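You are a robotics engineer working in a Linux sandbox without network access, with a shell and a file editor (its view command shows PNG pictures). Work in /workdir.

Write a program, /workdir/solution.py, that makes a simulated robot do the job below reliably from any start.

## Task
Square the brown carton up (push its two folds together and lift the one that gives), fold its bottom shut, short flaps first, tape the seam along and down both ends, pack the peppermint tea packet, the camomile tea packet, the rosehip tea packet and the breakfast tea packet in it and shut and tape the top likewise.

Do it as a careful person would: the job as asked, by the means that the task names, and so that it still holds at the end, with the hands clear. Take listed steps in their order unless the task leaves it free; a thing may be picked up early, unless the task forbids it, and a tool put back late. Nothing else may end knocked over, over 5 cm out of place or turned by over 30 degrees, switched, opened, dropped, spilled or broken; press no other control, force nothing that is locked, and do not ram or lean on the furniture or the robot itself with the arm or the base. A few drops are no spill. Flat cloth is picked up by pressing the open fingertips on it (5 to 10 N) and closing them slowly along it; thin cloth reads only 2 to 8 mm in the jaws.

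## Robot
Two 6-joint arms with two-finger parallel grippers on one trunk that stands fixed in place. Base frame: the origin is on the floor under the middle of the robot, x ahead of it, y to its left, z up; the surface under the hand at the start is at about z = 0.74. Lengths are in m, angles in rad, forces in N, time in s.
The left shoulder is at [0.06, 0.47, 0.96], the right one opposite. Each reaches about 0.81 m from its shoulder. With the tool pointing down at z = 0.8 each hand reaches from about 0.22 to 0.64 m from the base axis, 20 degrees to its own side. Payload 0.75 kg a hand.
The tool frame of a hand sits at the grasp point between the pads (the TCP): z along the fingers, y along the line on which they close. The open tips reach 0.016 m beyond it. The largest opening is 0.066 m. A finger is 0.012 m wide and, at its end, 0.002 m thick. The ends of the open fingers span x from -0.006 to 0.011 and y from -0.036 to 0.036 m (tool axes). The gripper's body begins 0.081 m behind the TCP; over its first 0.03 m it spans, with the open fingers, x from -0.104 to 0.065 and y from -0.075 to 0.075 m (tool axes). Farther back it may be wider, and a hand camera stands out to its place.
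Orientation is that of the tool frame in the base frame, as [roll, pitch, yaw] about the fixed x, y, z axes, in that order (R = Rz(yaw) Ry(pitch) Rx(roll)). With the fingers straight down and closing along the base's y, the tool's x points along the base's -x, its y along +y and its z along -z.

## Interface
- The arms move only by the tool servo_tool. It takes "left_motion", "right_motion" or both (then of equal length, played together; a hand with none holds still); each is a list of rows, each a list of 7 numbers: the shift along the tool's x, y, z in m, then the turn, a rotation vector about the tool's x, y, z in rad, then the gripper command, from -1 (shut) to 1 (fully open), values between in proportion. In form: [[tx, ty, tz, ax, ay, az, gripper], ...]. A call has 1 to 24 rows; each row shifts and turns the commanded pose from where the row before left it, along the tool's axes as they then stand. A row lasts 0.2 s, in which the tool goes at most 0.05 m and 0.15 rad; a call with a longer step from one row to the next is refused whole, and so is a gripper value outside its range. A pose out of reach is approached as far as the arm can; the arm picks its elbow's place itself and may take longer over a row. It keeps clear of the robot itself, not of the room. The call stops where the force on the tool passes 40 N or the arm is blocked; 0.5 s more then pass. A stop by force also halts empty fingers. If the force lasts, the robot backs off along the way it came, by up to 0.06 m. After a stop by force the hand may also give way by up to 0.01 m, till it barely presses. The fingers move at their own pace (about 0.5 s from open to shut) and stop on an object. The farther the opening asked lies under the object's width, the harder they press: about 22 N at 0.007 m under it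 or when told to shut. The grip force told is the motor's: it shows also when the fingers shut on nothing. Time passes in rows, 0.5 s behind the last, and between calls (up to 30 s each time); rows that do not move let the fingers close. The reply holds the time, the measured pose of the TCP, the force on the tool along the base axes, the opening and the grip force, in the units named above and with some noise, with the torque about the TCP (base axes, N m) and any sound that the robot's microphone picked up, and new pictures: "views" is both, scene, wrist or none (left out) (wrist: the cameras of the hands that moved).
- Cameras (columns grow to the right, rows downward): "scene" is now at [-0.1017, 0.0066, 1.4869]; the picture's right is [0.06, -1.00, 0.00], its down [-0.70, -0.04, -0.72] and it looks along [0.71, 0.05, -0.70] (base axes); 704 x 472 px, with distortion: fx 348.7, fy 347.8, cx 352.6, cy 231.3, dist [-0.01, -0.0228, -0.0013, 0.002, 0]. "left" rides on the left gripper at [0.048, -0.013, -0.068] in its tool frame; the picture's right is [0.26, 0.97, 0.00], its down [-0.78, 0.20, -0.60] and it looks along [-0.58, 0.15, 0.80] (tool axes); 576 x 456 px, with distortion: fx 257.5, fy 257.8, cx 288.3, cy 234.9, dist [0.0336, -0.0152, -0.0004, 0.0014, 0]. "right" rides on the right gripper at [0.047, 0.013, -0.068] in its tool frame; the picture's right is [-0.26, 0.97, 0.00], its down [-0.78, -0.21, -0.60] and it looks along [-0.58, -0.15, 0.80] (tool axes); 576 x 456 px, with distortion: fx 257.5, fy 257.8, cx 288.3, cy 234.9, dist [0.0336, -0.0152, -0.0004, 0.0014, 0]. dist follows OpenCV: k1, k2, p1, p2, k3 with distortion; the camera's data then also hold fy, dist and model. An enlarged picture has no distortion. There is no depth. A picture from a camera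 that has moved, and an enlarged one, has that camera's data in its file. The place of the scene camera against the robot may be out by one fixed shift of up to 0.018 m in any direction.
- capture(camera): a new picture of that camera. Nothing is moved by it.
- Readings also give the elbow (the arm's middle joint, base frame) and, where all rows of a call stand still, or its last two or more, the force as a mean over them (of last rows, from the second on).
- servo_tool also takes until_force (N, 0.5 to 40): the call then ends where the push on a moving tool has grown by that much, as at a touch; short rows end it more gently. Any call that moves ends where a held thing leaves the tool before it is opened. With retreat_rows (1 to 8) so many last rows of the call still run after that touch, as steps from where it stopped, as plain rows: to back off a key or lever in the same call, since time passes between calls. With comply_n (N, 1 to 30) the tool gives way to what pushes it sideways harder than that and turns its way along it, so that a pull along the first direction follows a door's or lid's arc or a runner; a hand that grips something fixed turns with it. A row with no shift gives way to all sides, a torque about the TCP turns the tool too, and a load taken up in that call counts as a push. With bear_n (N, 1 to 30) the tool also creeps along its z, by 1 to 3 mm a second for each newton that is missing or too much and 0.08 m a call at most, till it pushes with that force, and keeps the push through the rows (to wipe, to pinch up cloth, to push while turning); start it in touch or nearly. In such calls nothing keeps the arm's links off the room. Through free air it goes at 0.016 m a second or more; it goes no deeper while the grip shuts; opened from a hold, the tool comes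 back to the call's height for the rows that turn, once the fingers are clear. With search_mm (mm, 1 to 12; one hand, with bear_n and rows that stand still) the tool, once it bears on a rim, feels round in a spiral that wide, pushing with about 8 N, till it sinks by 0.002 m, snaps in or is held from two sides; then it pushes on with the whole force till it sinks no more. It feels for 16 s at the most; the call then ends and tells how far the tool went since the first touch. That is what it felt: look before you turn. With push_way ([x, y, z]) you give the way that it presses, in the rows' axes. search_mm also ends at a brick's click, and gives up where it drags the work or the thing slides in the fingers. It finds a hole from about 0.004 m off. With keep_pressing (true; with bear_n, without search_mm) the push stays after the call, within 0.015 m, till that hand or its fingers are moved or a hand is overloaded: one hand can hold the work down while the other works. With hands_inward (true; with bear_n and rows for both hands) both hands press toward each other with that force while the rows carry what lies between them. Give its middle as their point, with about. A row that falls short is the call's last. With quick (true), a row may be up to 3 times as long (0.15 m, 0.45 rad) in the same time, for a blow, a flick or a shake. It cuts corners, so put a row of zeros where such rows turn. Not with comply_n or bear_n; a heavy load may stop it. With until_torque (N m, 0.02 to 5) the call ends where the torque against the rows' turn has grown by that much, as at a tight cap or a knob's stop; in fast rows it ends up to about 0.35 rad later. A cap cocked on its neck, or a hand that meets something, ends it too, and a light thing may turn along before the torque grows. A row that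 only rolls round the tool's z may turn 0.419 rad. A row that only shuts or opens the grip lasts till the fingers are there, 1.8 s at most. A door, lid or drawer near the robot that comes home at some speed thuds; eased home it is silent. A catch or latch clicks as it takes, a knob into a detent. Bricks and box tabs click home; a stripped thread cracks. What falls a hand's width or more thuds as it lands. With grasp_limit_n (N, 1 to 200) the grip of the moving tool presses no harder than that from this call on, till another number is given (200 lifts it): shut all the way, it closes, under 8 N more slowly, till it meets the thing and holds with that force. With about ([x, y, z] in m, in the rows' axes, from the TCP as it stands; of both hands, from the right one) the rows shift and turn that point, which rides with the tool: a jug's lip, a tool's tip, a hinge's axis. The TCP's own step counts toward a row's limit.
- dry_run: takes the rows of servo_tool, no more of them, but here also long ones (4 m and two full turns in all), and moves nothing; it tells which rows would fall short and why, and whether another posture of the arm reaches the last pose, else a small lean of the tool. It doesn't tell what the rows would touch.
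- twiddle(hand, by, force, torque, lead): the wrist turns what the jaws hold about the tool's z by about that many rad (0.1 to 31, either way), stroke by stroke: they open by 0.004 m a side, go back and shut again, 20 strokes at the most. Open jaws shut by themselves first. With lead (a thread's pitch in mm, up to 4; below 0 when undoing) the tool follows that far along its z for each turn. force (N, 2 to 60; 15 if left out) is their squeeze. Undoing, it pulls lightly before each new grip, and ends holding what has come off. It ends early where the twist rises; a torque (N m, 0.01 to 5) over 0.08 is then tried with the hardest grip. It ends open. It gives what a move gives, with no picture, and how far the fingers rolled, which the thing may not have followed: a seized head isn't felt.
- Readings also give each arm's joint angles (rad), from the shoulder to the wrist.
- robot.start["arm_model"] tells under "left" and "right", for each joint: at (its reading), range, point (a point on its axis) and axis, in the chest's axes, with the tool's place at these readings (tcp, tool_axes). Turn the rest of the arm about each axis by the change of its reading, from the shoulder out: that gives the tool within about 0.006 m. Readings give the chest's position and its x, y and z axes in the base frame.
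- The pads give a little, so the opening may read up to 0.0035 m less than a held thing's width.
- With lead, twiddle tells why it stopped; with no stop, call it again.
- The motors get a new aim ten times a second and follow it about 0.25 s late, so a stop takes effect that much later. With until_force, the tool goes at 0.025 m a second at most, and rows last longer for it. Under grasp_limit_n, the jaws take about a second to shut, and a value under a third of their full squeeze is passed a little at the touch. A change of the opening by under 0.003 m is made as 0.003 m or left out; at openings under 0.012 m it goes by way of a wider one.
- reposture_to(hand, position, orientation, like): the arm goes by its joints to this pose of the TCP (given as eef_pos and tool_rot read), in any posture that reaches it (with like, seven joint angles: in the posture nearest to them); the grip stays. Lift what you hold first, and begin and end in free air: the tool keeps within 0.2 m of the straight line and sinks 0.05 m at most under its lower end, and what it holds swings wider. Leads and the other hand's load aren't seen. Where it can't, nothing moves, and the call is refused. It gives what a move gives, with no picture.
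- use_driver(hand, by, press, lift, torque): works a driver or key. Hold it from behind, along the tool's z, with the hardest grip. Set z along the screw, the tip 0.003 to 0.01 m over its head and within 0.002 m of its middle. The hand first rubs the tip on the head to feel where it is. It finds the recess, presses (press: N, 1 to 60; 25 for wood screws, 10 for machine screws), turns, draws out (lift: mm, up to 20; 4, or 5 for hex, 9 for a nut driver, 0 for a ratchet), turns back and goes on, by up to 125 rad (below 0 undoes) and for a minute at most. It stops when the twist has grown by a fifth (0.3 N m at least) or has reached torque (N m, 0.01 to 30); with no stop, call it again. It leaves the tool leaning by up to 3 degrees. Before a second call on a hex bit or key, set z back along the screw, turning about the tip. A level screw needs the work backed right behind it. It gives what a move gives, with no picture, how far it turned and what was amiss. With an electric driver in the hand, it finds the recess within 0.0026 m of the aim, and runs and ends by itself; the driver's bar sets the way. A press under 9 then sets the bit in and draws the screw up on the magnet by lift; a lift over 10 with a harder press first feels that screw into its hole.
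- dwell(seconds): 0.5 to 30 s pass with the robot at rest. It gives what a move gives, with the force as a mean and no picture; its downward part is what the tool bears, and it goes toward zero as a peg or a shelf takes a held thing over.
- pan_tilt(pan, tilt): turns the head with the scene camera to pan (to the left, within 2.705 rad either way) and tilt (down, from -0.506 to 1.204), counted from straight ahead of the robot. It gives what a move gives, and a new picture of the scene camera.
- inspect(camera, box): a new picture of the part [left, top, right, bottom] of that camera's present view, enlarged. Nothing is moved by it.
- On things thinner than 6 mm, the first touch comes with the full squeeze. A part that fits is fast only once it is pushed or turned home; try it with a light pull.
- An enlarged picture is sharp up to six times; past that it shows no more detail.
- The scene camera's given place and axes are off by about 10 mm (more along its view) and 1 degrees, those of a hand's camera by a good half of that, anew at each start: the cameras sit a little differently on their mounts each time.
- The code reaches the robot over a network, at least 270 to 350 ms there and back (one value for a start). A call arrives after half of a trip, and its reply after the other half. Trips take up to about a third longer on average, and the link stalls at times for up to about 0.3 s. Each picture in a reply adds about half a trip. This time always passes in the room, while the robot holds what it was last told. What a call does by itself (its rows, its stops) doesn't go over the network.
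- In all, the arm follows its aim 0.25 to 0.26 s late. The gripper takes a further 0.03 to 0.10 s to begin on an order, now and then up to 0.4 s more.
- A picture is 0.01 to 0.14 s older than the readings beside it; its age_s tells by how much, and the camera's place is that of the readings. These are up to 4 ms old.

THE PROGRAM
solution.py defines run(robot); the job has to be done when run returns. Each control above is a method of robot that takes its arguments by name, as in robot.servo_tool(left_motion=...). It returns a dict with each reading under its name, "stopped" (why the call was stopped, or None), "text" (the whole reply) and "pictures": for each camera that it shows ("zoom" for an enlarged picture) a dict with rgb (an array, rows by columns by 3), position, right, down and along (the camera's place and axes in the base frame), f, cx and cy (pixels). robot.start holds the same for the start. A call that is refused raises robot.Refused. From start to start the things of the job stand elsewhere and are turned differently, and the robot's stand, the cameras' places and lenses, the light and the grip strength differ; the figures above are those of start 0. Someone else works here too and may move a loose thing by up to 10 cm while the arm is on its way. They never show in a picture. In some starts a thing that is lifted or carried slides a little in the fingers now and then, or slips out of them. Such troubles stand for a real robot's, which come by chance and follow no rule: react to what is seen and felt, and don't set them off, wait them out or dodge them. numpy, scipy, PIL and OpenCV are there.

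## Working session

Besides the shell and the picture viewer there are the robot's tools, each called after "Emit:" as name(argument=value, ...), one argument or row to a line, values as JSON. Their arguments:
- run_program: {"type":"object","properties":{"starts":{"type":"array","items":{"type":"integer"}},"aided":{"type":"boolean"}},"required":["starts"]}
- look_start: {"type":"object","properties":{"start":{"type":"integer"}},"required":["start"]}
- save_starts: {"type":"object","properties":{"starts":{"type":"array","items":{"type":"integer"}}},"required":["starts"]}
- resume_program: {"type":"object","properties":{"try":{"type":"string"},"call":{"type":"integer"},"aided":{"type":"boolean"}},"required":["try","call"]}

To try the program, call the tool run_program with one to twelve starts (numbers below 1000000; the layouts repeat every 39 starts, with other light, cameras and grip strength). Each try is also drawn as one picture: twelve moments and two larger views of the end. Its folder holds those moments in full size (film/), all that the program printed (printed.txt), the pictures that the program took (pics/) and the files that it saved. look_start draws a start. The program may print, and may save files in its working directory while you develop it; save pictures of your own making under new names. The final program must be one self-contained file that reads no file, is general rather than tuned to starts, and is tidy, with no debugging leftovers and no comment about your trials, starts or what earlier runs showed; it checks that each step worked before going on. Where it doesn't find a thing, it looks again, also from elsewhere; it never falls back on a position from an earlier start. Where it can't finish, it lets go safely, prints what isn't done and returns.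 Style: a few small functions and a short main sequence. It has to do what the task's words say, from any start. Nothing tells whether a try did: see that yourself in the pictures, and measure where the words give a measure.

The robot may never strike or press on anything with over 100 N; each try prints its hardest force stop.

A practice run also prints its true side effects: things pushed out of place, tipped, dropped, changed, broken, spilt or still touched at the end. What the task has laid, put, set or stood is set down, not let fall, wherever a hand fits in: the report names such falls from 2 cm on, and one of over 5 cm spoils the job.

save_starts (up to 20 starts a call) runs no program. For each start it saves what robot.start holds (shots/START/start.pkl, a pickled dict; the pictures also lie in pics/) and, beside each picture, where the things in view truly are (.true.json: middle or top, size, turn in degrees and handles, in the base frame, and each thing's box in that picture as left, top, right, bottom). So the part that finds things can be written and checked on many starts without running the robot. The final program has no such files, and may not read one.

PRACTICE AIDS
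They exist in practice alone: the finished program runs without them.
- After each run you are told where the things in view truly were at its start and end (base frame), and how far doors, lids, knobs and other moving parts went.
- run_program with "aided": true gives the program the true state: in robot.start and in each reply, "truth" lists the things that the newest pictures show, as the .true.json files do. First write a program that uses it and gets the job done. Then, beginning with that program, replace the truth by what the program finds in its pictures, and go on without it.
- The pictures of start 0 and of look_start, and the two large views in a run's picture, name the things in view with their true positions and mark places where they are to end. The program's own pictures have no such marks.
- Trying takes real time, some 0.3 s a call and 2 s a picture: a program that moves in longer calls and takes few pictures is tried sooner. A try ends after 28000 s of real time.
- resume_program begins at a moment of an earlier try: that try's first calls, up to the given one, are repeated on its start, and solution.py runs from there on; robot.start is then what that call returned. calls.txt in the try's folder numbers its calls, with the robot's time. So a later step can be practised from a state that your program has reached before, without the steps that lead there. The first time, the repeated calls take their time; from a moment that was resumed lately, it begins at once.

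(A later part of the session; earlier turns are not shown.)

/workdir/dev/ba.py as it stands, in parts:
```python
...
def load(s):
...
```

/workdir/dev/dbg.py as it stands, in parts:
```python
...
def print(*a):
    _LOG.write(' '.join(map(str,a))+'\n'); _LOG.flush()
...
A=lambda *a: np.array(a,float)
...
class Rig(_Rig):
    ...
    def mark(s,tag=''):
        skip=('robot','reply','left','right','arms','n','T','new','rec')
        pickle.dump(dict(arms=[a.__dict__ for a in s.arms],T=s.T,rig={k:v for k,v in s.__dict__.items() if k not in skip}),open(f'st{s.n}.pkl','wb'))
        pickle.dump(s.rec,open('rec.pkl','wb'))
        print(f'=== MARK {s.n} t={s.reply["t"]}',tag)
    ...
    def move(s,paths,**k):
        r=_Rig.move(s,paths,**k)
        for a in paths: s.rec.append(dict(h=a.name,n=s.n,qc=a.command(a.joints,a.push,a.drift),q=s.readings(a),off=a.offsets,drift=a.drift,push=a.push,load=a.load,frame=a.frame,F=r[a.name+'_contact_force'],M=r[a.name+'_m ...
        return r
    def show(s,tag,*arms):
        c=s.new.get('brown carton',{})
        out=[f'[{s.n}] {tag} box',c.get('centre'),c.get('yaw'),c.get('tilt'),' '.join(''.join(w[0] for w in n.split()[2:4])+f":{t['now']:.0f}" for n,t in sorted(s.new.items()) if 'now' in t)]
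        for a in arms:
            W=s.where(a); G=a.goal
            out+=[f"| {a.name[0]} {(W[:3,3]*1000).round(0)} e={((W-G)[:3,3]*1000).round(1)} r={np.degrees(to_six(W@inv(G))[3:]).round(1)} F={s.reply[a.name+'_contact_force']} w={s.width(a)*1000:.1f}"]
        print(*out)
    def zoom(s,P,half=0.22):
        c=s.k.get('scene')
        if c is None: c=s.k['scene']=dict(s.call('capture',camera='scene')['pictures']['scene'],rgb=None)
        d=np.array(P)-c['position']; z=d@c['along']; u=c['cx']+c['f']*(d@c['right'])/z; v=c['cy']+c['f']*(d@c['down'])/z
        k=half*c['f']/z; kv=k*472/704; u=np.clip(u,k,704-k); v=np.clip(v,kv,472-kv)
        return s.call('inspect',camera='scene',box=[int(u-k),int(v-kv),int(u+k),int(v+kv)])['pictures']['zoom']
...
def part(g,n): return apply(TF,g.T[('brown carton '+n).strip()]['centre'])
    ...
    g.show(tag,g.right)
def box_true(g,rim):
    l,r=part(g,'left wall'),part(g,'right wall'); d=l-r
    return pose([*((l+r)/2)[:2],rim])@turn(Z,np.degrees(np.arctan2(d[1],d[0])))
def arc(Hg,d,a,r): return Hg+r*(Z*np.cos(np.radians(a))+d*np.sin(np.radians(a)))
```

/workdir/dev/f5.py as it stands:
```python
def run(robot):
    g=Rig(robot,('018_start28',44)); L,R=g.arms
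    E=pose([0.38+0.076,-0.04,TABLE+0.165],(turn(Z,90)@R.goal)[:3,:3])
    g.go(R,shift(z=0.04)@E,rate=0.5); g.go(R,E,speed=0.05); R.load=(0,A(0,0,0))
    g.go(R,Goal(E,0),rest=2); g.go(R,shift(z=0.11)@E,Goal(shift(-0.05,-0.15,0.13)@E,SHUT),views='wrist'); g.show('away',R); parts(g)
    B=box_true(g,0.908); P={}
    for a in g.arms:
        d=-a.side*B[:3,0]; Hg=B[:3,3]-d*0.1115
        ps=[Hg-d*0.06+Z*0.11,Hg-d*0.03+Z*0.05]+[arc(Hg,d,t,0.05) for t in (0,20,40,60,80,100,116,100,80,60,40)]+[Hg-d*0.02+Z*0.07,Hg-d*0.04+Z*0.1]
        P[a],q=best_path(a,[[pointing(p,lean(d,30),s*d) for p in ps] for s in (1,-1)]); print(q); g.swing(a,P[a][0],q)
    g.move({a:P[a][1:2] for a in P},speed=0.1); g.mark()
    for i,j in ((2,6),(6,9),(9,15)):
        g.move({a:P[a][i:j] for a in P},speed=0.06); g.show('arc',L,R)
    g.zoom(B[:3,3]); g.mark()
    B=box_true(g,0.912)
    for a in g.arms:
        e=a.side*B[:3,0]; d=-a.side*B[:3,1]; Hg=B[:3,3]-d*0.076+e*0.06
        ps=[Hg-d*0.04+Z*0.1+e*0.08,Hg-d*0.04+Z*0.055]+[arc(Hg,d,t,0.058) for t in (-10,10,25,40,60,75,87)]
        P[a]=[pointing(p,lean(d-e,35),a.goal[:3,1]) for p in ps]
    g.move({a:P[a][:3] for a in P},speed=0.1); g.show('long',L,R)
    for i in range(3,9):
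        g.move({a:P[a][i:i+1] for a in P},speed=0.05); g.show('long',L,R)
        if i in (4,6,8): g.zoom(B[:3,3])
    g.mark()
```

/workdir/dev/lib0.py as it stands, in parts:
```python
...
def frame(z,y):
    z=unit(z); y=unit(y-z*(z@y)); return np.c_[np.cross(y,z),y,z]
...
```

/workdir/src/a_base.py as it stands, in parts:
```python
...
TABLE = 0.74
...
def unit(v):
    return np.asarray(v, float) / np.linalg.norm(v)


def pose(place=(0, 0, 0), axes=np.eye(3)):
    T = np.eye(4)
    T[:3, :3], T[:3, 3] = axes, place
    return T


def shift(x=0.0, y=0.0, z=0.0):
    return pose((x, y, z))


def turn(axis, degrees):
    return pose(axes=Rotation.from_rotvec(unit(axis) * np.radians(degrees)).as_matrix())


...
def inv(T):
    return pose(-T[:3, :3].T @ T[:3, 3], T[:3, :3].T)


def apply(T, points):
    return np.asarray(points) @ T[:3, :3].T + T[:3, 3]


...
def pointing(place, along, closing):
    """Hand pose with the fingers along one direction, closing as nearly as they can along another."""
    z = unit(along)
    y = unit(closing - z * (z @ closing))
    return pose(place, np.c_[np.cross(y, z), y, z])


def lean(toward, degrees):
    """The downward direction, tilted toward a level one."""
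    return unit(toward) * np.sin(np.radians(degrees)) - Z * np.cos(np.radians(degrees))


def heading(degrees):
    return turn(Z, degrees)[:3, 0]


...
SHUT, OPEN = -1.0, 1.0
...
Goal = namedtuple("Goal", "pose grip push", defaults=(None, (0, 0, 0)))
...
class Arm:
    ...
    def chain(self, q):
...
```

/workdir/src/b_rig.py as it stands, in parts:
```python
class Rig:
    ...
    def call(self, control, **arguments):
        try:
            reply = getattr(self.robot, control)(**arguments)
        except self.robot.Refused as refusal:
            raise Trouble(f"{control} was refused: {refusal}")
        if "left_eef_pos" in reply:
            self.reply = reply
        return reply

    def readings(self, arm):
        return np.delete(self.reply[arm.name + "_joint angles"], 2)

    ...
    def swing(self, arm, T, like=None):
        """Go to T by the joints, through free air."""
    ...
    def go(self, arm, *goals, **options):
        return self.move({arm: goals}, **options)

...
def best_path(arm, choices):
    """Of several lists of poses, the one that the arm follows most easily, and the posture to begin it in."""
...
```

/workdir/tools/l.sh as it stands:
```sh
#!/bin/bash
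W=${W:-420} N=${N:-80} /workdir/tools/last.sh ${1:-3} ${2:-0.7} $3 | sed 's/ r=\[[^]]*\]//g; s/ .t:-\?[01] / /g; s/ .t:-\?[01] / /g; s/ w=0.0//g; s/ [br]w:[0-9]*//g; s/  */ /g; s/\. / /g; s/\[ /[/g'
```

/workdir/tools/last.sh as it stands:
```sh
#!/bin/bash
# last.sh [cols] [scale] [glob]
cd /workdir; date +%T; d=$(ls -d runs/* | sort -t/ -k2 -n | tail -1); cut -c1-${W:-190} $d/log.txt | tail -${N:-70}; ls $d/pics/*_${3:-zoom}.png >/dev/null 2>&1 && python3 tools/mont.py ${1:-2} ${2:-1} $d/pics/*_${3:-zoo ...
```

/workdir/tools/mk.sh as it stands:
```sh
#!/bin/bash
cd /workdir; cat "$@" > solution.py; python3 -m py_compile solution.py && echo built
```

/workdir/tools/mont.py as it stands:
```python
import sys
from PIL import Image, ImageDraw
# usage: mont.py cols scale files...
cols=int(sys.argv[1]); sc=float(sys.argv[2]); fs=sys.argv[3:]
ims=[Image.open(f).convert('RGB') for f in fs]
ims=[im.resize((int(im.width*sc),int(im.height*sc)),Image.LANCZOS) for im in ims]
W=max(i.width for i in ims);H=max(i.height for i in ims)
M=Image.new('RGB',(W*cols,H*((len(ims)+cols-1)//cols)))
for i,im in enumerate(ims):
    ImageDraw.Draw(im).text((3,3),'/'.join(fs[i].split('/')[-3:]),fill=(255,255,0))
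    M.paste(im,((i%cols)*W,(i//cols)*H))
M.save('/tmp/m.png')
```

View /tmp/m.png

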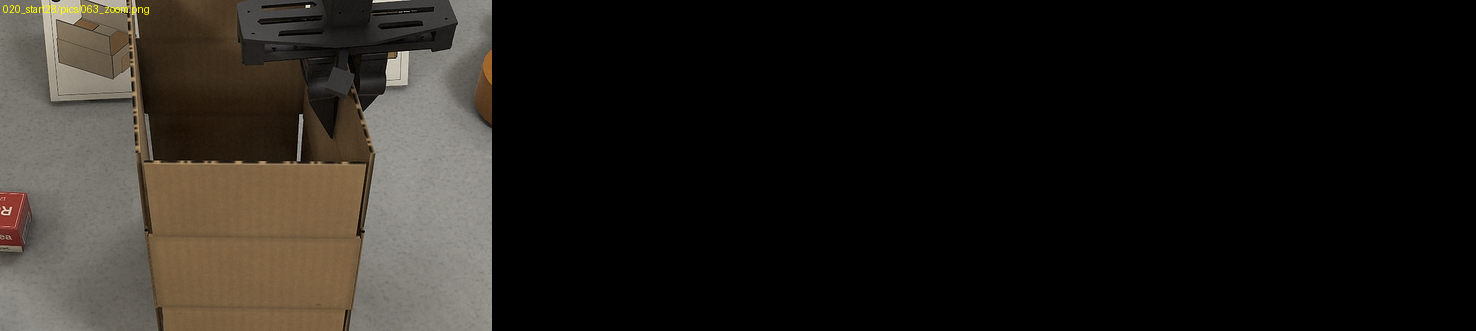

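```bash
cd /workdir && cat > dev/shapes.py <<'EOF'
from scipy.spatial import cKDTree
def boxpts(lo,hi,d=0.008):
    ax=[np.linspace(a,b,max(2,int(np.ceil((b-a)/d))+1)) for a,b in zip(lo,hi)]
    P=np.stack(np.meshgrid(*ax,indexing='ij'),-1).reshape(-1,3)
    return P[(np.isclose(P,lo)|np.isclose(P,hi)).any(1)]
def cyl(c,r,z0,z1):
    a=np.linspace(0,6.283,max(8,int(r*700)),endpoint=False); return np.array([[c[0]+k*r*np.cos(t),c[1]+k*r*np.sin(t),z] for t in a for z,k in [(z,1) for z in np.linspace(z0,z1,6)]+[(z0,.6),(z1,.6),(z0,.2),(z1,.2)]])
BODY=np.vstack([boxpts((-.02,-.075,-.097),(.02,.075,-.072)),boxpts((-.038,-.025,-.135),(.03,.025,-.09)),boxpts((-.025,-.025,-.2),(.03,.03,-.135)),
  apply(shift(.053,0,-.08)@turn(Y,45),boxpts((-.008,-.024,-.008),(.008,.024,.008))),apply(shift(-.088,0,-.115)@turn(Y,25),boxpts((-.021,-.024,-.014),(.021,.024,.014))),boxpts((-.07,-.015,-.13),(-.038,.015,-.113))])
def hand_pts(grip):
    w=(grip+1)*0.0165; F=[]
    for z in np.linspace(0.016,-0.072,13):
        d=0.016-z; hx=np.interp(d,[0,.05,.064,.072,.088],[.006,.019,.027,.02,.02]); yo=np.interp(d,[0,.045,.06],[.002,.023,.026])
        F+=[[x,s*(w+y),z] for x in np.linspace(-hx,hx,4) for y in (min(d*.1,.007),yo) for s in (1,-1)]
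    return np.vstack([F,BODY])
GUNPTS=np.vstack([cyl((.0375,.0075),.055,-.026,.026),cyl((.1415,-.0505),.012,-.027,.027),boxpts((-.1535,-.0275,-.017),(-.0235,-.0055,.017)),boxpts((.125,-.035,-.027),(.131,-.026,.027)),boxpts((-.03,-.04,-.029),(.1,.02,-.027))])
def arm_pts(a,q,grip):
    T,P,H=a.chain(q); pts=[apply(T,hand_pts(grip))]; rad=[np.zeros(len(pts[0]))]
    if a.load[0]>3: pts.append(apply(T@a.frame@shift(-0.1415,0.0505),GUNPTS)); rad.append(np.zeros(len(GUNPTS)))
    for i,j,r in ((1,2,.035),(2,3,.03),(3,4,.04)):
        pts.append(np.linspace(P[i],P[j],12)); rad.append(np.full(12,r))
    return np.vstack(pts),np.concatenate(rad)
def gap(A,B):
    (P,r),(Q,s)=A,B; best=9
    for rr in np.unique(s):
        d,_=cKDTree(Q[s==rr]).query(P); best=min(best,(d-r-rr).min())
    return best
def boxgap(A,T,lo,hi):
    P=apply(inv(T),A[0]); d=np.maximum(np.array(lo)-P,P-np.array(hi)); return (np.linalg.norm(np.maximum(d,0),axis=1)+np.minimum(d.max(1),0)-A[1]).min()
def room(A): return dict(table=(A[0][:,2]-A[1]).min()-TABLE,board=boxgap(A,np.eye(4),(-1,-1,0),(.185,1,.833)),leaflet=boxgap(A,np.eye(4),(.62,-.5,0),(1,.2,1.01)),mast=boxgap(A,np.eye(4),(-.3,-.05,0),(-.1,.05,1.55)))
EOF
cat > tools/mock.py <<'EOF'
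import os,sys,builtins,traceback
os.makedirs('/tmp/mock',exist_ok=True); os.chdir('/tmp/mock'); open('log.txt','w')
exec(compile(open('/workdir/solution.py').read(),'/workdir/solution.py','exec')); exec(open('/workdir/dev/shapes.py').read())
class Fake:
    class Refused(Exception): pass
    def __init__(s):
        s.t=0; s.start=s.rep()
    def rep(s):
        pic=dict(position=np.array([-.1,0,1.5]),along=unit([1,0,-1]),right=-Y,down=unit([-1,0,-1]),f=350,cx=350,cy=230,rgb=None)
        d=dict(t=round(s.t),text='',stopped=None,pictures=dict(scene=pic,zoom=pic,left=pic,right=pic))
        for h in('left','right'): d.update({h+'_joint angles':[.7,.2,0,1.5,0,1.4,.7],h+'_eef_pos':0,h+'_width':0.02,h+'_contact_force':[0,0,0],h+'_moment':[0,0,0]})
        return d
    def __getattr__(s,n):
        def f(**k):
            s.t+=1+0.2*len(k.get('left_motion',k.get('right_motion',[]))); return s.rep()
        return f
Rig.readings=lambda s,a:(np.array([.7,.2,1.5,0,1.4,.7]) if a.joints is None else a.joints-a.offsets)
_jp=joint_path; cur={}
def joint_path(a,goals):
    r=_jp(a,goals); cur[a]=[(q,g.grip) for (q,_),g in zip(r,goals)]; return r
def report(s,what):
    worst={}
    for k in range(max(map(len,cur.values()))):
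        P={a:arm_pts(a,*(cur[a][k] if a in cur else (a.joints,a.grip))) for a in s.arms}
        d={'arms':gap(*P.values())}
        for a in cur: d.update({a.name[0]+'_'+n:v for n,v in room(P[a]).items()})
        for n,v in d.items(): worst[n]=min(worst.get(n,9),v)
    bad={n:round(v*1000) for n,v in worst.items() if v<(0.05 if n=='arms' else 0.0 if 'table' in n else 0.015)}
    for a in cur:
        Q=np.array([q for q,_ in cur[a]])
        if what=='move' and len(Q)>1 and np.abs(np.diff(Q,axis=0)).max()>0.35: bad[a.name[0]+'_jump']=np.abs(np.diff(Q,axis=0)).max().round(2)
    if bad: builtins.print('line',[f.lineno for f in traceback.extract_stack() if f.filename.endswith('solution.py') and f.name not in('go','move','settle')],what,bad)
_mv=Rig.move
def mv(s,paths,**k):
    cur.clear(); r=_mv(s,paths,**k); report(s,'move'); return r
_sw=Rig.swing
def sw(s,a,*x,**k):
    q=a.joints; _sw(s,a,*x,**k); cur.clear(); cur[a]=[(v,a.grip) for v in np.linspace(q,a.joints,12)]; report(s,'swing')
Rig.move=mv; Rig.swing=sw; MOCK=True
try: run(Fake()); builtins.print('mock ok')
except Exception: builtins.print(''.join(l for l in traceback.format_exc().splitlines(True) if '^^' not in l)[-900:]); sys.exit(1)
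EOF
cat > tools/b.sh <<'EOF'
#!/bin/bash
cd /workdir; cat src/a_base.py src/b_rig.py dev/dbg.py "$@" > solution.py && python3 tools/mock.py
EOF
chmod +x tools/b.sh; echo "MOCK=False" >> dev/dbg.py
python3 - <<'EOF'
p='/workdir/dev/f5.py'; s=open(p).read()
s=s.replace("E=pose([0.38+0.076,-0.04,TABLE+0.165],(turn(Z,90)@R.goal)[:3,:3])","E=pose([0.38-0.076,-0.04,TABLE+0.165],(turn(Z,-90)@R.goal)[:3,:3])")
s=s.replace("B=box_true(g,0.908)","B=box_true(g,0.908,(0.38,-0.04,90))").replace("B=box_true(g,0.912)","B=box_true(g,0.912,(0.38,-0.04,90))")
open(p,'w').write(s)
p='/workdir/dev/dbg.py'; s=open(p).read()
s=s.replace("""def box_true(g,rim):
    l,r=part(g,'left wall'),part(g,'right wall'); d=l-r
""","""def box_true(g,rim,guess):
    if MOCK: return shift(*guess[:2],rim)@turn(Z,guess[2])
    l,r=part(g,'left wall'),part(g,'right wall'); d=(l-r)*np.sign((l-r)@heading(guess[2]))
""")
open(p,'w').write(s)
EOF
tools/b.sh dev/f5.py
```

```text
odule>
    try: run(Fake()); builtins.print('mock ok')
  File "/workdir/solution.py", line 391, in run
    g.move({a:P[a][:3] for a in P},speed=0.1); g.show('long',L,R)
  File "/workdir/tools/mock.py", line 35, in mv
    cur.clear(); r=_mv(s,paths,**k); report(s,'move'); return r
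  File "/workdir/solution.py", line 332, in move
    r=_Rig.move(s,paths,**k)
  File "/workdir/solution.py", line 215, in move
    states = {arm: joint_path(arm, goals) for arm, goals in samples.items()}
  File "/workdir/tools/mock.py", line 20, in joint_path
    r=_jp(a,goals); cur[a]=[(q,g.grip) for (q,_),g in zip(r,goals)]; return r
  File "/workdir/solution.py", line 271, in joint_path
    new = arm.nearest(goal.pose, q)
  File "/workdir/solution.py", line 143, in nearest
    raise Trouble(f"the {self.name} arm does not reach {T[:3, 3].round(3)}")
Trouble: the right arm does not reach [ 0.496 -0.18   1.012]
```

```bash
cd /workdir && sed -i 's/lean(d-e,35)/lean(0.35*d-e,45)/' dev/f5.py && tools/b.sh dev/f5.py
```

```text
line [391] move {'r_leaflet': 1}
mock ok
```

Emit:
resume_program(
  try="018_start28",
  call=44,
  aided=true,
)

```text
start 28: the program crashed; ended at 108 s after 6 calls; force stops 0; side effects: none; picture: runs/021_start28/film.png
truly, at the start (base frame, m): brown carton middle [0.438, -0.094, 0.742], turned -89.0 degrees; peppermint tea packet middle [0.347, 0.184, 0.759], turned -4.0 degrees; brown carton inside top [0.396, -0.094, 0.818], turned -89.0 degrees; camomile tea packet middle [0.47, 0.312, 0.759], turned -43.0 degrees; rosehip tea packet middle [0.492, 0.157, 0.759], turned 72.0 degrees; breakfast tea packet middle [0.655, 0.24, 0.759], turned -165.0 degrees; brown carton left bottom flap middle [0.355, -0.06, 0.748], turned to 0.0 degrees (shut 90.0, open 0.0); brown carton front bottom flap middle [0.352, -0.095, 0.742], turned to 0.0 degrees (shut 90.0, open 0.0); brown carton left wall middle [0.438, -0.058, 0.748], turned to 2.0 degrees (shut 90.0, open 0.0); brown carton back bottom flap middle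 [0.355, -0.245, 0.751], turned to 0.0 degrees (shut 90.0, open 0.0); brown carton back wall middle [0.442, -0.243, 0.751], turned to 178.0 degrees (shut 90.0, open 0.0); brown carton left top flap middle [0.52, -0.057, 0.748], turned to 0.0 degrees (shut 90.0, open 0.0); brown carton front top flap middle [0.525, -0.092, 0.742], turned to 0.0 degrees (shut 90.0, open 0.0); brown carton back top flap middle [0.528, -0.242, 0.751], turned to 0.0 degrees (shut 90.0, open 0.0)
truly, at the end (base frame, m): brown carton middle [0.347, -0.264, 0.864], turned 166.0 degrees; peppermint tea packet middle [0.347, 0.184, 0.759], turned -4.0 degrees; brown carton inside top [0.328, -0.338, 0.906], turned 166.0 degrees; camomile tea packet middle [0.47, 0.312, 0.759], turned -43.0 degrees; rosehip tea packet middle [0.5, 0.158, 0.759], turned 79.0 degrees; breakfast tea packet middle [0.655, 0.24, 0.759], turned -165.0 degrees; brown carton back bottom flap middle [0.285, -0.405, 0.95], turned to -0.8 degrees (shut 90.0, open 0.0); brown carton front bottom flap middle [0.347, -0.264, 0.95], turned to 0.8 degrees (shut 90.0, open 0.0); brown carton right bottom flap middle [0.208, -0.306, 0.946], turned to -0.0 degrees (shut 90.0, open 0.0); brown carton left bottom flap middle [0.424, -0.362, 0.946], turned to 0.0 degrees (shut 90.0, open 0.0); brown carton back wall middle [0.285, -0.404, 0.864], turned to 100.0 degrees (shut 90.0, open 0.0); brown carton right wall middle [0.207, -0.307, 0.864], turned to 80.0 degrees (shut 90.0, open 0.0); brown carton left wall middle [0.424, -0.362, 0.864], turned to 80.0 degrees (shut 90.0, open 0.0); brown carton back top flap middle [0.285, -0.404, 0.778], turned to 0.6 degrees (shut 90.0, open 0.0); brown carton right top flap middle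 [0.208, -0.306, 0.782], turned to 0.1 degrees (shut 90.0, open 0.0); brown carton front top flap middle [0.347, -0.264, 0.778], turned to 0.7 degrees (shut 90.0, open 0.0)
truly, parts that move: brown carton left bottom flap turns from 90 (shut) to 0 (open) degrees: 0 at the start, 0 to 0 on the way, 0 at the end; brown carton front bottom flap turns from 90 (shut) to 0 (open) degrees: 0 at the start, 0 to 0.9 on the way, 0.8 at the end; brown carton left wall turns from 90 (shut) to 0 (open) degrees: 2 at the start, 2 to 82.2 on the way, 80 at the end; brown carton back bottom flap turns from 90 (shut) to 0 (open) degrees: 0 at the start, -2.1 to 0 on the way, -0.8 at the end; brown carton back wall turns from 90 (shut) to 0 (open) degrees: 178 at the start, 97.8 to 178 on the way, 100 at the end; brown carton left top flap turns from 90 (shut) to 0 (open) degrees: 0 at the start, 0 to 0 on the way, 0 at the end; brown carton front top flap turns from 90 (shut) to 0 (open) degrees: 0 at the start, 0 to 0.7 on the way, 0.7 at the end; brown carton back top flap turns from 90 (shut) to 0 (open) degrees: 0 at the start, 0 to 0.6 on the way, 0.6 at the end
Traceback (most recent call last):
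  File "solution.py", line 381, in run
    P[a],q=best_path(a,[[pointing(p,lean(d,30),s*d) for p in ps] for s in (1,-1)]); print(q); g.swing(a,P[a][0],q)
                                                                                              ~~~~~~~^^^^^^^^^^^^^
  File "solution.py", line 201, in swing
    self.check(reply)
    ~~~~~~~~~~^^^^^^^
  File "solution.py", line 207, in check
    raise Trouble(f"a move was stopped: {reply['stopped']}")
<run_path>.Trouble: a move was stopped: stopped (right hand): the held thing left the tool; the commanded pose is now the measured one
```

```bash
cd /workdir && tools/l.sh
```

```text
02:21:23
[48] away box [0.379, -0.207, 0.892] 89.0 82 bb:-2 fb:1 lb:0 lw:82 rb:-0 | r [255 -187 1036.] e=[0.7 3 1.3] F=[3.3, 3.4, 0.8] w=2.6
 {'': [387, -201, 892], 'back bottom flap': [247, -183, 1000], 'back wall': [236, -180, 914], 'right bottom flap': [324, -80, 987], 'left bottom flap': [322, -304, 982], 'front bottom flap': [398, -203, 977], 'right wall': [312, -78, 906], 'left wall': [310, -302, 900], 'back top flap': [224, -177, 829], 'right top flap': [301, -77, 824], 'left top flap': [299, -300, 818]}
[0.985 0.346 1.282 0.321 1.089 -2.251]
[0.001 -0.345 2.109 0.532 1.4 -0.091]
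 [50] >> ['stopped (right hand): the held thing left the tool; the commanded pose is now the measured one']
```

View /tmp/m.png

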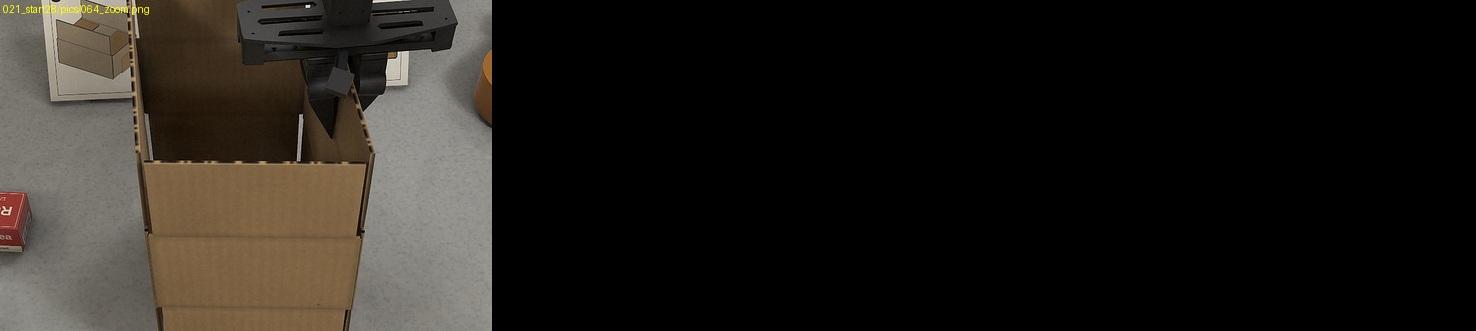

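```bash
cd /workdir && sed -i "s/g.go(R,shift(z=0.11)@E,Goal(/g.go(R,shift(z=0.12)@E); g.go(R,Goal(/" dev/f5.py && tools/b.sh dev/f5.py
```

```text
line [391] move {'r_leaflet': 1}
mock ok
```

Emit:
resume_program(
  try="018_start28",
  call=44,
  aided=true,
)

```text
start 28: the program crashed; ended at 120 s after 12 calls; force stops 0; side effects: none; picture: runs/022_start28/film.png
truly, at the start (base frame, m): brown carton middle [0.438, -0.094, 0.742], turned -89.0 degrees; peppermint tea packet middle [0.347, 0.184, 0.759], turned -4.0 degrees; brown carton inside top [0.396, -0.094, 0.818], turned -89.0 degrees; camomile tea packet middle [0.47, 0.312, 0.759], turned -43.0 degrees; rosehip tea packet middle [0.492, 0.157, 0.759], turned 72.0 degrees; breakfast tea packet middle [0.655, 0.24, 0.759], turned -165.0 degrees; brown carton left bottom flap middle [0.355, -0.06, 0.748], turned to 0.0 degrees (shut 90.0, open 0.0); brown carton front bottom flap middle [0.352, -0.095, 0.742], turned to 0.0 degrees (shut 90.0, open 0.0); brown carton left wall middle [0.438, -0.058, 0.748], turned to 2.0 degrees (shut 90.0, open 0.0); brown carton back bottom flap middle [0.355, -0.245, 0.751], turned to 0.0 degrees (shut 90.0, open 0.0); brown carton back wall middle [0.442, -0.243, 0.751], turned to 178.0 degrees (shut 90.0, open 0.0); brown carton left top flap middle [0.52, -0.057, 0.748], turned to 0.0 degrees (shut 90.0, open 0.0); brown carton front top flap middle [0.525, -0.092, 0.742], turned to 0.0 degrees (shut 90.0, open 0.0); brown carton back top flap middle [0.528, -0.242, 0.751], turned to 0.0 degrees (shut 90.0, open 0.0)
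truly, at the end (base frame, m): brown carton middle [0.455, -0.057, 0.864], turned 141.0 degrees; peppermint tea packet middle [0.347, 0.184, 0.759], turned -4.0 degrees; brown carton inside top [0.407, -0.117, 0.906], turned 141.0 degrees; camomile tea packet middle [0.47, 0.312, 0.759], turned -43.0 degrees; rosehip tea packet middle [0.5, 0.158, 0.759], turned 79.0 degrees; breakfast tea packet middle [0.655, 0.24, 0.759], turned -165.0 degrees; brown carton back bottom flap middle [0.31, -0.106, 0.95], turned to 0.1 degrees (shut 90.0, open 0.0); brown carton left bottom flap middle [0.469, -0.151, 0.946], turned to 1.2 degrees (shut 90.0, open 0.0); brown carton right bottom flap middle [0.296, -0.012, 0.946], turned to 1.6 degrees (shut 90.0, open 0.0); brown carton front bottom flap middle [0.456, -0.056, 0.95], turned to -1.1 degrees (shut 90.0, open 0.0); brown carton back wall middle [0.31, -0.106, 0.864], turned to 123.6 degrees (shut 90.0, open 0.0); brown carton left wall middle [0.469, -0.152, 0.864], turned to 56.4 degrees (shut 90.0, open 0.0); brown carton right wall middle [0.296, -0.011, 0.864], turned to 56.4 degrees (shut 90.0, open 0.0); brown carton left top flap middle [0.469, -0.152, 0.782], turned to -0.6 degrees (shut 90.0, open 0.0); brown carton back top flap middle [0.31, -0.105, 0.778], turned to 0.6 degrees (shut 90.0, open 0.0); brown carton right top flap middle [0.296, -0.011, 0.782], turned to -0.0 degrees (shut 90.0, open 0.0)
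truly, parts that move: brown carton left bottom flap turns from 90 (shut) to 0 (open) degrees: 0 at the start, 0 to 2.9 on the way, 1.2 at the end; brown carton front bottom flap turns from 90 (shut) to 0 (open) degrees: 0 at the start, -1.4 to 0.9 on the way, -1.1 at the end; brown carton left wall turns from 90 (shut) to 0 (open) degrees: 2 at the start, 2 to 82.1 on the way, 56.4 at the end; brown carton back bottom flap turns from 90 (shut) to 0 (open) degrees: 0 at the start, -1.4 to 0.1 on the way, 0.1 at the end; brown carton back wall turns from 90 (shut) to 0 (open) degrees: 178 at the start, 97.9 to 178 on the way, 123.6 at the end; brown carton left top flap turns from 90 (shut) to 0 (open) degrees: 0 at the start, -0.6 to 0 on the way, -0.6 at the end; brown carton front top flap turns from 90 (shut) to 0 (open) degrees: 0 at the start, 0 to 2.2 on the way, 1.2 at the end; brown carton back top flap turns from 90 (shut) to 0 (open) degrees: 0 at the start, -7.1 to 0.6 on the way, 0.6 at the end
Traceback (most recent call last):
  File "solution.py", line 391, in run
    g.move({a:P[a][:3] for a in P},speed=0.1); g.show('long',L,R)
    ~~~~~~^^^^^^^^^^^^^^^^^^^^^^^^^^^^^^^^^^^
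  File "solution.py", line 332, in move
    r=_Rig.move(s,paths,**k)
  File "solution.py", line 215, in move
    states = {arm: joint_path(arm, goals) for arm, goals in samples.items()}
                   ~~~~~~~~~~^^^^^^^^^^^^
  File "solution.py", line 271, in joint_path
    new = arm.nearest(goal.pose, q)
  File "solution.py", line 143, in nearest
    raise Trouble(f"the {self.name} arm does not reach {T[:3, 3].round(3)}")
<run_path>.Trouble: the right arm does not reach [ 0.486 -0.126  1.01 ]
```

```bash
cd /workdir && tools/l.sh
```

```text
02:22:45
[49] away box [0.447, -0.067, 0.864] 88.0 90 bb:0 fb:1 lb:0 lw:82 rb:-0 | r [255 -187 1037.] e=[1 3.3 1.9] F=[1.9, 3.1, 1.8]
 {'': [452, -60, 864], 'left bottom flap': [374, -161, 946], 'back bottom flap': [300, -38, 950], 'left wall': [374, -161, 864], 'back wall': [300, -38, 864], 'right bottom flap': [378, 63, 946], 'front bottom flap': [451, -60, 950], 'right wall': [378, 63, 864], 'left top flap': [374, -161, 782], 'back top flap': [300, -38, 778], 'right top flap': [378, 63, 782], 'front top flap': [452, -60, 778]}
[0.642 0.148 1.566 0.461 1.144 -2.648]
[0.426 -0.039 1.802 0.509 1.186 0.293]
=== MARK 52 t=110.4 
[53] arc box [0.446, -0.085, 0.864] 123.0 90 bb:-1 fb:-1 lb:3 lw:33 rb:3 | l [380 23 934.] e=[2.8 4.3 1.4] F=[-3.9, 6.4, 0.4] | r [375 -120 934.] e=[0 -2.5 0.9] F=[-4.8, -5.3, -0.9]
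[54] arc box [0.449, -0.085, 0.864] 129.0 90 bb:-1 bt:-7 fb:-1 ft:2 lb:2 lw:26 rb:2 | l [383 15 908.] e=[6.1 -2.4 21.5] F=[-0.6, 3.8, 16.5] | r [384 -106 913.] e=[9 9.3 26.4] F=[-1.0, -0.1, 22.2]
[55] arc box [0.455, -0.057, 0.864] 141.0 90 bb:0 fb:-1 lb:1 lw:56 rb:2 | l [378 103 1006.] e=[-0.1 0.2 -2.4] F=[0.9, -0.3, -2.8] | r [373 -201 1006.] e=[-1.1 -0.8 -2.2] F=[-1.0, 0.3, -2.8]
=== MARK 56 t=119.5 
```

View /tmp/m.png

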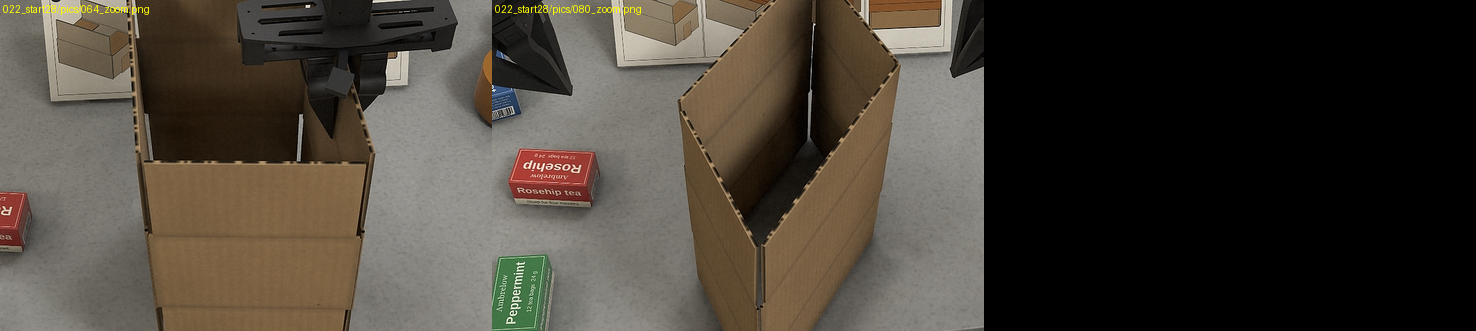

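```bash
cd /workdir && ls runs/022_start28/film/ && python3 tools/mont.py 4 0.55 $(ls runs/022_start28/film/*.png | sed -n 5,12p)
```

```text
00_92s.png
01_92s.png
02_98s.png
03_98s.png
04_106s.png
05_106s.png
06_113s.png
07_113s.png
08_119s.png
09_119s.png
10_120s.png
11_120s.png
```

View /tmp/m.png

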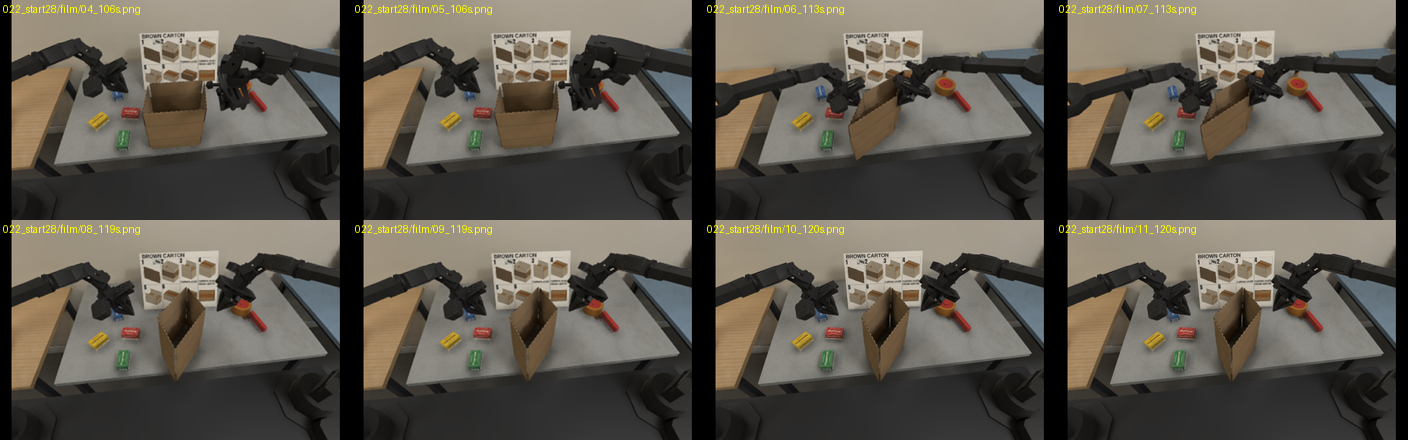

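```bash
cd /workdir && cat > dev/f6.py <<'EOF'
def run(robot):
    g=Rig(robot,('022_start28',52)); L,R=g.arms
    B=box_true(g,0.908,(0.376,-0.049,89)); P={}
    for a in g.arms:
        d=-a.side*B[:3,0]; Hg=B[:3,3]-d*0.1115
        g.go(a,pose(-d*0.05+Z*0.03)@a.goal)
        ps=[Hg-d*0.08+Z*0.08,Hg-d*0.02+Z*0.04]+[arc(Hg,d,t,r) for t,r in ((0,.04),(20,.04),(40,.039),(60,.037),(80,.035),(100,.033),(118,.032),(100,.033),(80,.035),(60,.04))]+[Hg-d*0.02+Z*0.07,Hg-d*0.08+Z*0.14]
        P[a],q=best_path(a,[[pointing(p,lean(d,38),np.cross(Z,d)) for p in ps]]); print(q); g.swing(a,P[a][0],q)
    g.move({a:[Goal(P[a][1],OPEN)] for a in P},speed=0.1); g.mark()
    for i,j in ((2,3),(3,4),(4,6),(6,8),(8,9),(9,14)):
        g.move({a:P[a][i:j] for a in P},speed=0.05); g.show('arc',L,R)
        if j==9: g.zoom(B[:3,3])
    g.zoom(B[:3,3]); g.mark()
    B=box_true(g,0.912,(0.376,-0.049,89))
    T=B@pointing([0,0.076,-0.009],-Z,Y); E=shift(0.385,-0.08,0.912)@turn(Z,180)@inv(B)@T
    p,q=best_path(R,[[W@turn(Z,r) for W in (shift(z=0.12)@T,T,shift(z=0.015)@T,shift(z=0.015)@E,shift(z=0.002)@E,shift(z=0.12)@E)] for r in (0,180)])
    g.go(L,shift(y=0.1)@L.goal); g.swing(R,p[0],q); g.go(R,Goal(p[1],-0.1),speed=0.08); g.go(R,Goal(p[1],SHUT),rest=2); g.show('grip',R)
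    g.go(R,*p[2:5],speed=0.08,rate=0.5); g.go(R,Goal(p[4],-0.2),rest=2); g.go(R,p[5],views='wrist'); g.show('yawed',R); g.mark()
    B=box_true(g,0.912,(0.385,-0.08,0))
    for a in (R,L):
        d=-a.side*B[:3,1]; Hg=B[:3,3]-d*0.076
        ps=[Hg-d*0.07+Z*0.12,Hg-d*0.03+Z*0.05]+[arc(Hg,d,t,0.05) for t in (-10,10,25,40,60,75,87)]
        P[a],q=best_path(a,[[pointing(p,lean(d,45),np.cross(Z,d)) for p in ps]]); print(q); g.swing(a,P[a][0],q)
    g.move({a:[Goal(T,OPEN) for T in P[a][:3]] for a in P},speed=0.1); g.show('long',L,R); g.mark()
    for i in range(3,9):
        g.move({a:P[a][i:i+1] for a in P},speed=0.05); g.show('long',L,R)
        if i in (4,6,8): g.zoom(B[:3,3])
    g.mark()
EOF
tools/b.sh dev/f6.py
```

```text
line [397] move {'arms': 47}
line [397] move {'arms': 44}
mock ok
```

Emit:
resume_program(
  try="022_start28",
  call=52,
  aided=true,
)

```text
start 28: the program crashed; ended at 158 s after 27 calls; force stops 1, the hardest at 40 N; side effects: tea carton back bottom is still touched; tea carton front bottom is still touched; picture: runs/023_start28/film.png
truly, at the start (base frame, m): brown carton middle [0.438, -0.094, 0.742], turned -89.0 degrees; peppermint tea packet middle [0.347, 0.184, 0.759], turned -4.0 degrees; brown carton inside top [0.396, -0.094, 0.818], turned -89.0 degrees; camomile tea packet middle [0.47, 0.312, 0.759], turned -43.0 degrees; rosehip tea packet middle [0.492, 0.157, 0.759], turned 72.0 degrees; breakfast tea packet middle [0.655, 0.24, 0.759], turned -165.0 degrees; brown carton left bottom flap middle [0.355, -0.06, 0.748], turned to 0.0 degrees (shut 90.0, open 0.0); brown carton front bottom flap middle [0.352, -0.095, 0.742], turned to 0.0 degrees (shut 90.0, open 0.0); brown carton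 left wall middle [0.438, -0.058, 0.748], turned to 2.0 degrees (shut 90.0, open 0.0); brown carton back bottom flap middle [0.355, -0.245, 0.751], turned to 0.0 degrees (shut 90.0, open 0.0); brown carton back wall middle [0.442, -0.243, 0.751], turned to 178.0 degrees (shut 90.0, open 0.0); brown carton left top flap middle [0.52, -0.057, 0.748], turned to 0.0 degrees (shut 90.0, open 0.0); brown carton front top flap middle [0.525, -0.092, 0.742], turned to 0.0 degrees (shut 90.0, open 0.0); brown carton back top flap middle [0.528, -0.242, 0.751], turned to 0.0 degrees (shut 90.0, open 0.0)
truly, at the end (base frame, m): brown carton middle [0.421, -0.019, 0.864], turned 174.0 degrees; peppermint tea packet middle [0.347, 0.184, 0.759], turned -4.0 degrees; brown carton inside top [0.413, -0.095, 0.906], turned 174.0 degrees; camomile tea packet middle [0.47, 0.312, 0.759], turned -43.0 degrees; rosehip tea packet middle [0.5, 0.158, 0.759], turned 79.0 degrees; breakfast tea packet middle [0.655, 0.24, 0.759], turned -165.0 degrees; brown carton back bottom flap middle [0.404, -0.17, 0.95], turned to 2.0 degrees (shut 90.0, open 0.0); brown carton front bottom flap middle [0.421, -0.021, 0.95], turned to 2.7 degrees (shut 90.0, open 0.0); brown carton back wall middle [0.404, -0.171, 0.864], turned to 90.4 degrees (shut 90.0, open 0.0); brown carton left bottom flap middle [0.506, -0.105, 0.942], turned to 27.0 degrees (shut 90.0, open 0.0); brown carton right bottom flap middle [0.319, -0.085, 0.942], turned to 28.4 degrees (shut 90.0, open 0.0); brown carton left wall middle [0.524, -0.107, 0.864], turned to 89.6 degrees (shut 90.0, open 0.0); brown carton right wall middle [0.301, -0.083, 0.864], turned to 89.6 degrees (shut 90.0, open 0.0); brown carton back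 top flap middle [0.404, -0.17, 0.778], turned to 1.5 degrees (shut 90.0, open 0.0); brown carton front top flap middle [0.421, -0.019, 0.778], turned to -0.3 degrees (shut 90.0, open 0.0); brown carton left top flap middle [0.524, -0.107, 0.782], turned to -0.7 degrees (shut 90.0, open 0.0)
truly, parts that move: brown carton left bottom flap turns from 90 (shut) to 0 (open) degrees: 0 at the start, 0 to 51.7 on the way, 27 at the end; brown carton front bottom flap turns from 90 (shut) to 0 (open) degrees: 0 at the start, -13.1 to 2.9 on the way, 2.7 at the end; brown carton left wall turns from 90 (shut) to 0 (open) degrees: 2 at the start, 2 to 89.8 on the way, 89.6 at the end; brown carton back bottom flap turns from 90 (shut) to 0 (open) degrees: 0 at the start, -15 to 2.9 on the way, 2 at the end; brown carton back wall turns from 90 (shut) to 0 (open) degrees: 178 at the start, 90.2 to 178 on the way, 90.4 at the end; brown carton left top flap turns from 90 (shut) to 0 (open) degrees: 0 at the start, -0.7 to 0 on the way, -0.7 at the end; brown carton front top flap turns from 90 (shut) to 0 (open) degrees: 0 at the start, -0.3 to 14.9 on the way, -0.3 at the end; brown carton back top flap turns from 90 (shut) to 0 (open) degrees: 0 at the start, -3.7 to 1.5 on the way, 1.5 at the end
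Traceback (most recent call last):
  File "solution.py", line 397, in run
    g.move({a:P[a][i:i+1] for a in P},speed=0.05); g.show('long',L,R)
    ~~~~~~^^^^^^^^^^^^^^^^^^^^^^^^^^^^^^^^^^^^^^^
  File "solution.py", line 332, in move
    r=_Rig.move(s,paths,**k)
  File "solution.py", line 234, in move
    self.check(reply)
    ~~~~~~~~~~^^^^^^^
  File "solution.py", line 207, in check
    raise Trouble(f"a move was stopped: {reply['stopped']}")
<run_path>.Trouble: a move was stopped: stopped in row 2 (left hand): the force on the tool passed its limit at 40 N (the readings are from after the stop); the commanded pose is now the measured one
```

```bash
cd /workdir && tools/l.sh
```

```text
02:26:54
[0.545 0.105 1.785 0.685 0.998 -1.349]
[0.301 -0.05 1.977 0.717 1.099 -1.553]
=== MARK 57 t=118.8 
[58] arc box [0.45, -0.059, 0.864] 95.0 90 bb:0 fb:1 lb:4 lw:82 rb:4 | l [382 66 948.] e=[3.8 3.7 -0.5] F=[-3.3, 6.2, 0.3] w=65.5 | r [376 -164 947.] e=[1.8 -3.5 -1.4] F=[-4.2, -5.8, -0.9] w=65.5
[59] arc box [0.455, -0.06, 0.864] 100.0 90 bb:-1 fb:-0 lb:12 lw:77 rb:15 | l [384 56 947.] e=[6.9 7.7 1.1] F=[-6.0, 11.8, 2.2] w=65.9 | r [380 -156 945.] e=[5.7 -9.3 -0.2] F=[-5.8, -9.5, 1.3] w=65.9
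[60] arc box [0.459, -0.06, 0.864] 100.0 90 bb:-10 bt:-4 fb:-10 lb:44 lw:77 rb:45 | l [388 39 936.] e=[10.7 8.4 9.7] F=[-6.1, 14.0, 9.1] w=65.9 | r [385 -138 937.] e=[10.2 -9 10 ] F=[-1.6, -9.7, 12.8] w=65.5
[61] arc box [0.471, -0.058, 0.863] 100.0 90 bb:-13 fb:-13 ft:12 lb:51 lw:77 rb:52 | l [400 39 933.] e=[22.5 9 30.3] F=[-0.3, 12.7, 22.1] w=65.5 | r [395 -133 933.] e=[20.4 -5.4 31.2] F=[0.8, -10.3, 26.6] w=65.1
[62] arc box [0.474, -0.057, 0.862] 99.0 90 bb:-15 fb:-13 ft:15 lb:52 lw:77 rb:55 | l [403 38 931.] e=[26 4.3 37.7] F=[1.9, 11.7, 27.8] w=65.1 | r [399 -133 933.] e=[23.9 -0.2 40.3] F=[1.5, -7.8, 31.1] w=64.8
[64] arc box [0.45, -0.055, 0.864] 98.0 90 bb:-2 fb:-2 lb:27 lw:82 rb:28 | l [378 141 1046.] e=[-0.6 -1.4 -2.3] F=[1.0, -1.1, -1.3] w=65.5 | r [372 -239 1046.] e=[-1.3 2.1 -2 ] F=[0.4, 0.3, -3.1] w=65.5
=== MARK 65 t=131.9 
[69] grip box [0.447, -0.055, 0.866] 98.0 91 bb:-2 fb:-1 lb:27 lw:82 rb:28 | r [301 -59 905.] e=[-1.5 1.5 1.7] F=[-0.7, 0.0, 4.1] w=2.6
[72] yawed box [0.395, -0.012, 0.864] 179.0 90 bb:-2 fb:-1 lb:27 lw:82 rb:28 | r [388 -161 1022.] e=[2.9 -4.5 -1.1] F=[0.7, -0.1, -2.9] w=26.6
=== MARK 72 t=147.1 
[0.268 -0.037 1.869 0.821 1.194 -1.568]
[0.654 0.212 1.547 0.742 0.987 -1.22 ]
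[75] long box [0.395, -0.012, 0.864] 179.0 90 bb:-2 fb:-1 lb:27 lw:82 rb:28 | l [389 3 962.] e=[0.6 -0.2 1.1] F=[-4.4, 4.7, -0.7] w=65.5 | r [387 -166 961.] e=[-0.6 0.6 -0.1] F=[-4.9, -2.1, -0.7] w=65.9
=== MARK 75 t=153.2 
[76] long box [0.399, -0.016, 0.864] 176.0 90 bb:2 fb:2 lb:27 lw:88 rb:28 | l [399 -2 961.] e=[10.3 12.4 0 ] F=[-9.1, 18.5, 2.9] w=65.9 | r [400 -167 961.] e=[12.3 -17.6 -0.6] F=[-4.8, -14.3, 4.0] w=65.9
[77] long box [0.41, -0.018, 0.864] 175.0 90 bb:3 fb:3 lb:27 lw:90 rb:28 | l [410 -4 961.] e=[21.7 23.4 3.8] F=[-11.4, 30.6, 6.9] w=65.9 | r [413 -169 961.] e=[25.3 -32.2 3.9] F=[-9.2, -27.2, 9.8] w=65.5
 [79] >> ['stops so far: 1, the hardest at 40 N', 'stopped in row 2 (left hand): the force on the tool passed its limit at 40 N (the readings are from after the stop); the commanded pose is now the measured one']
```

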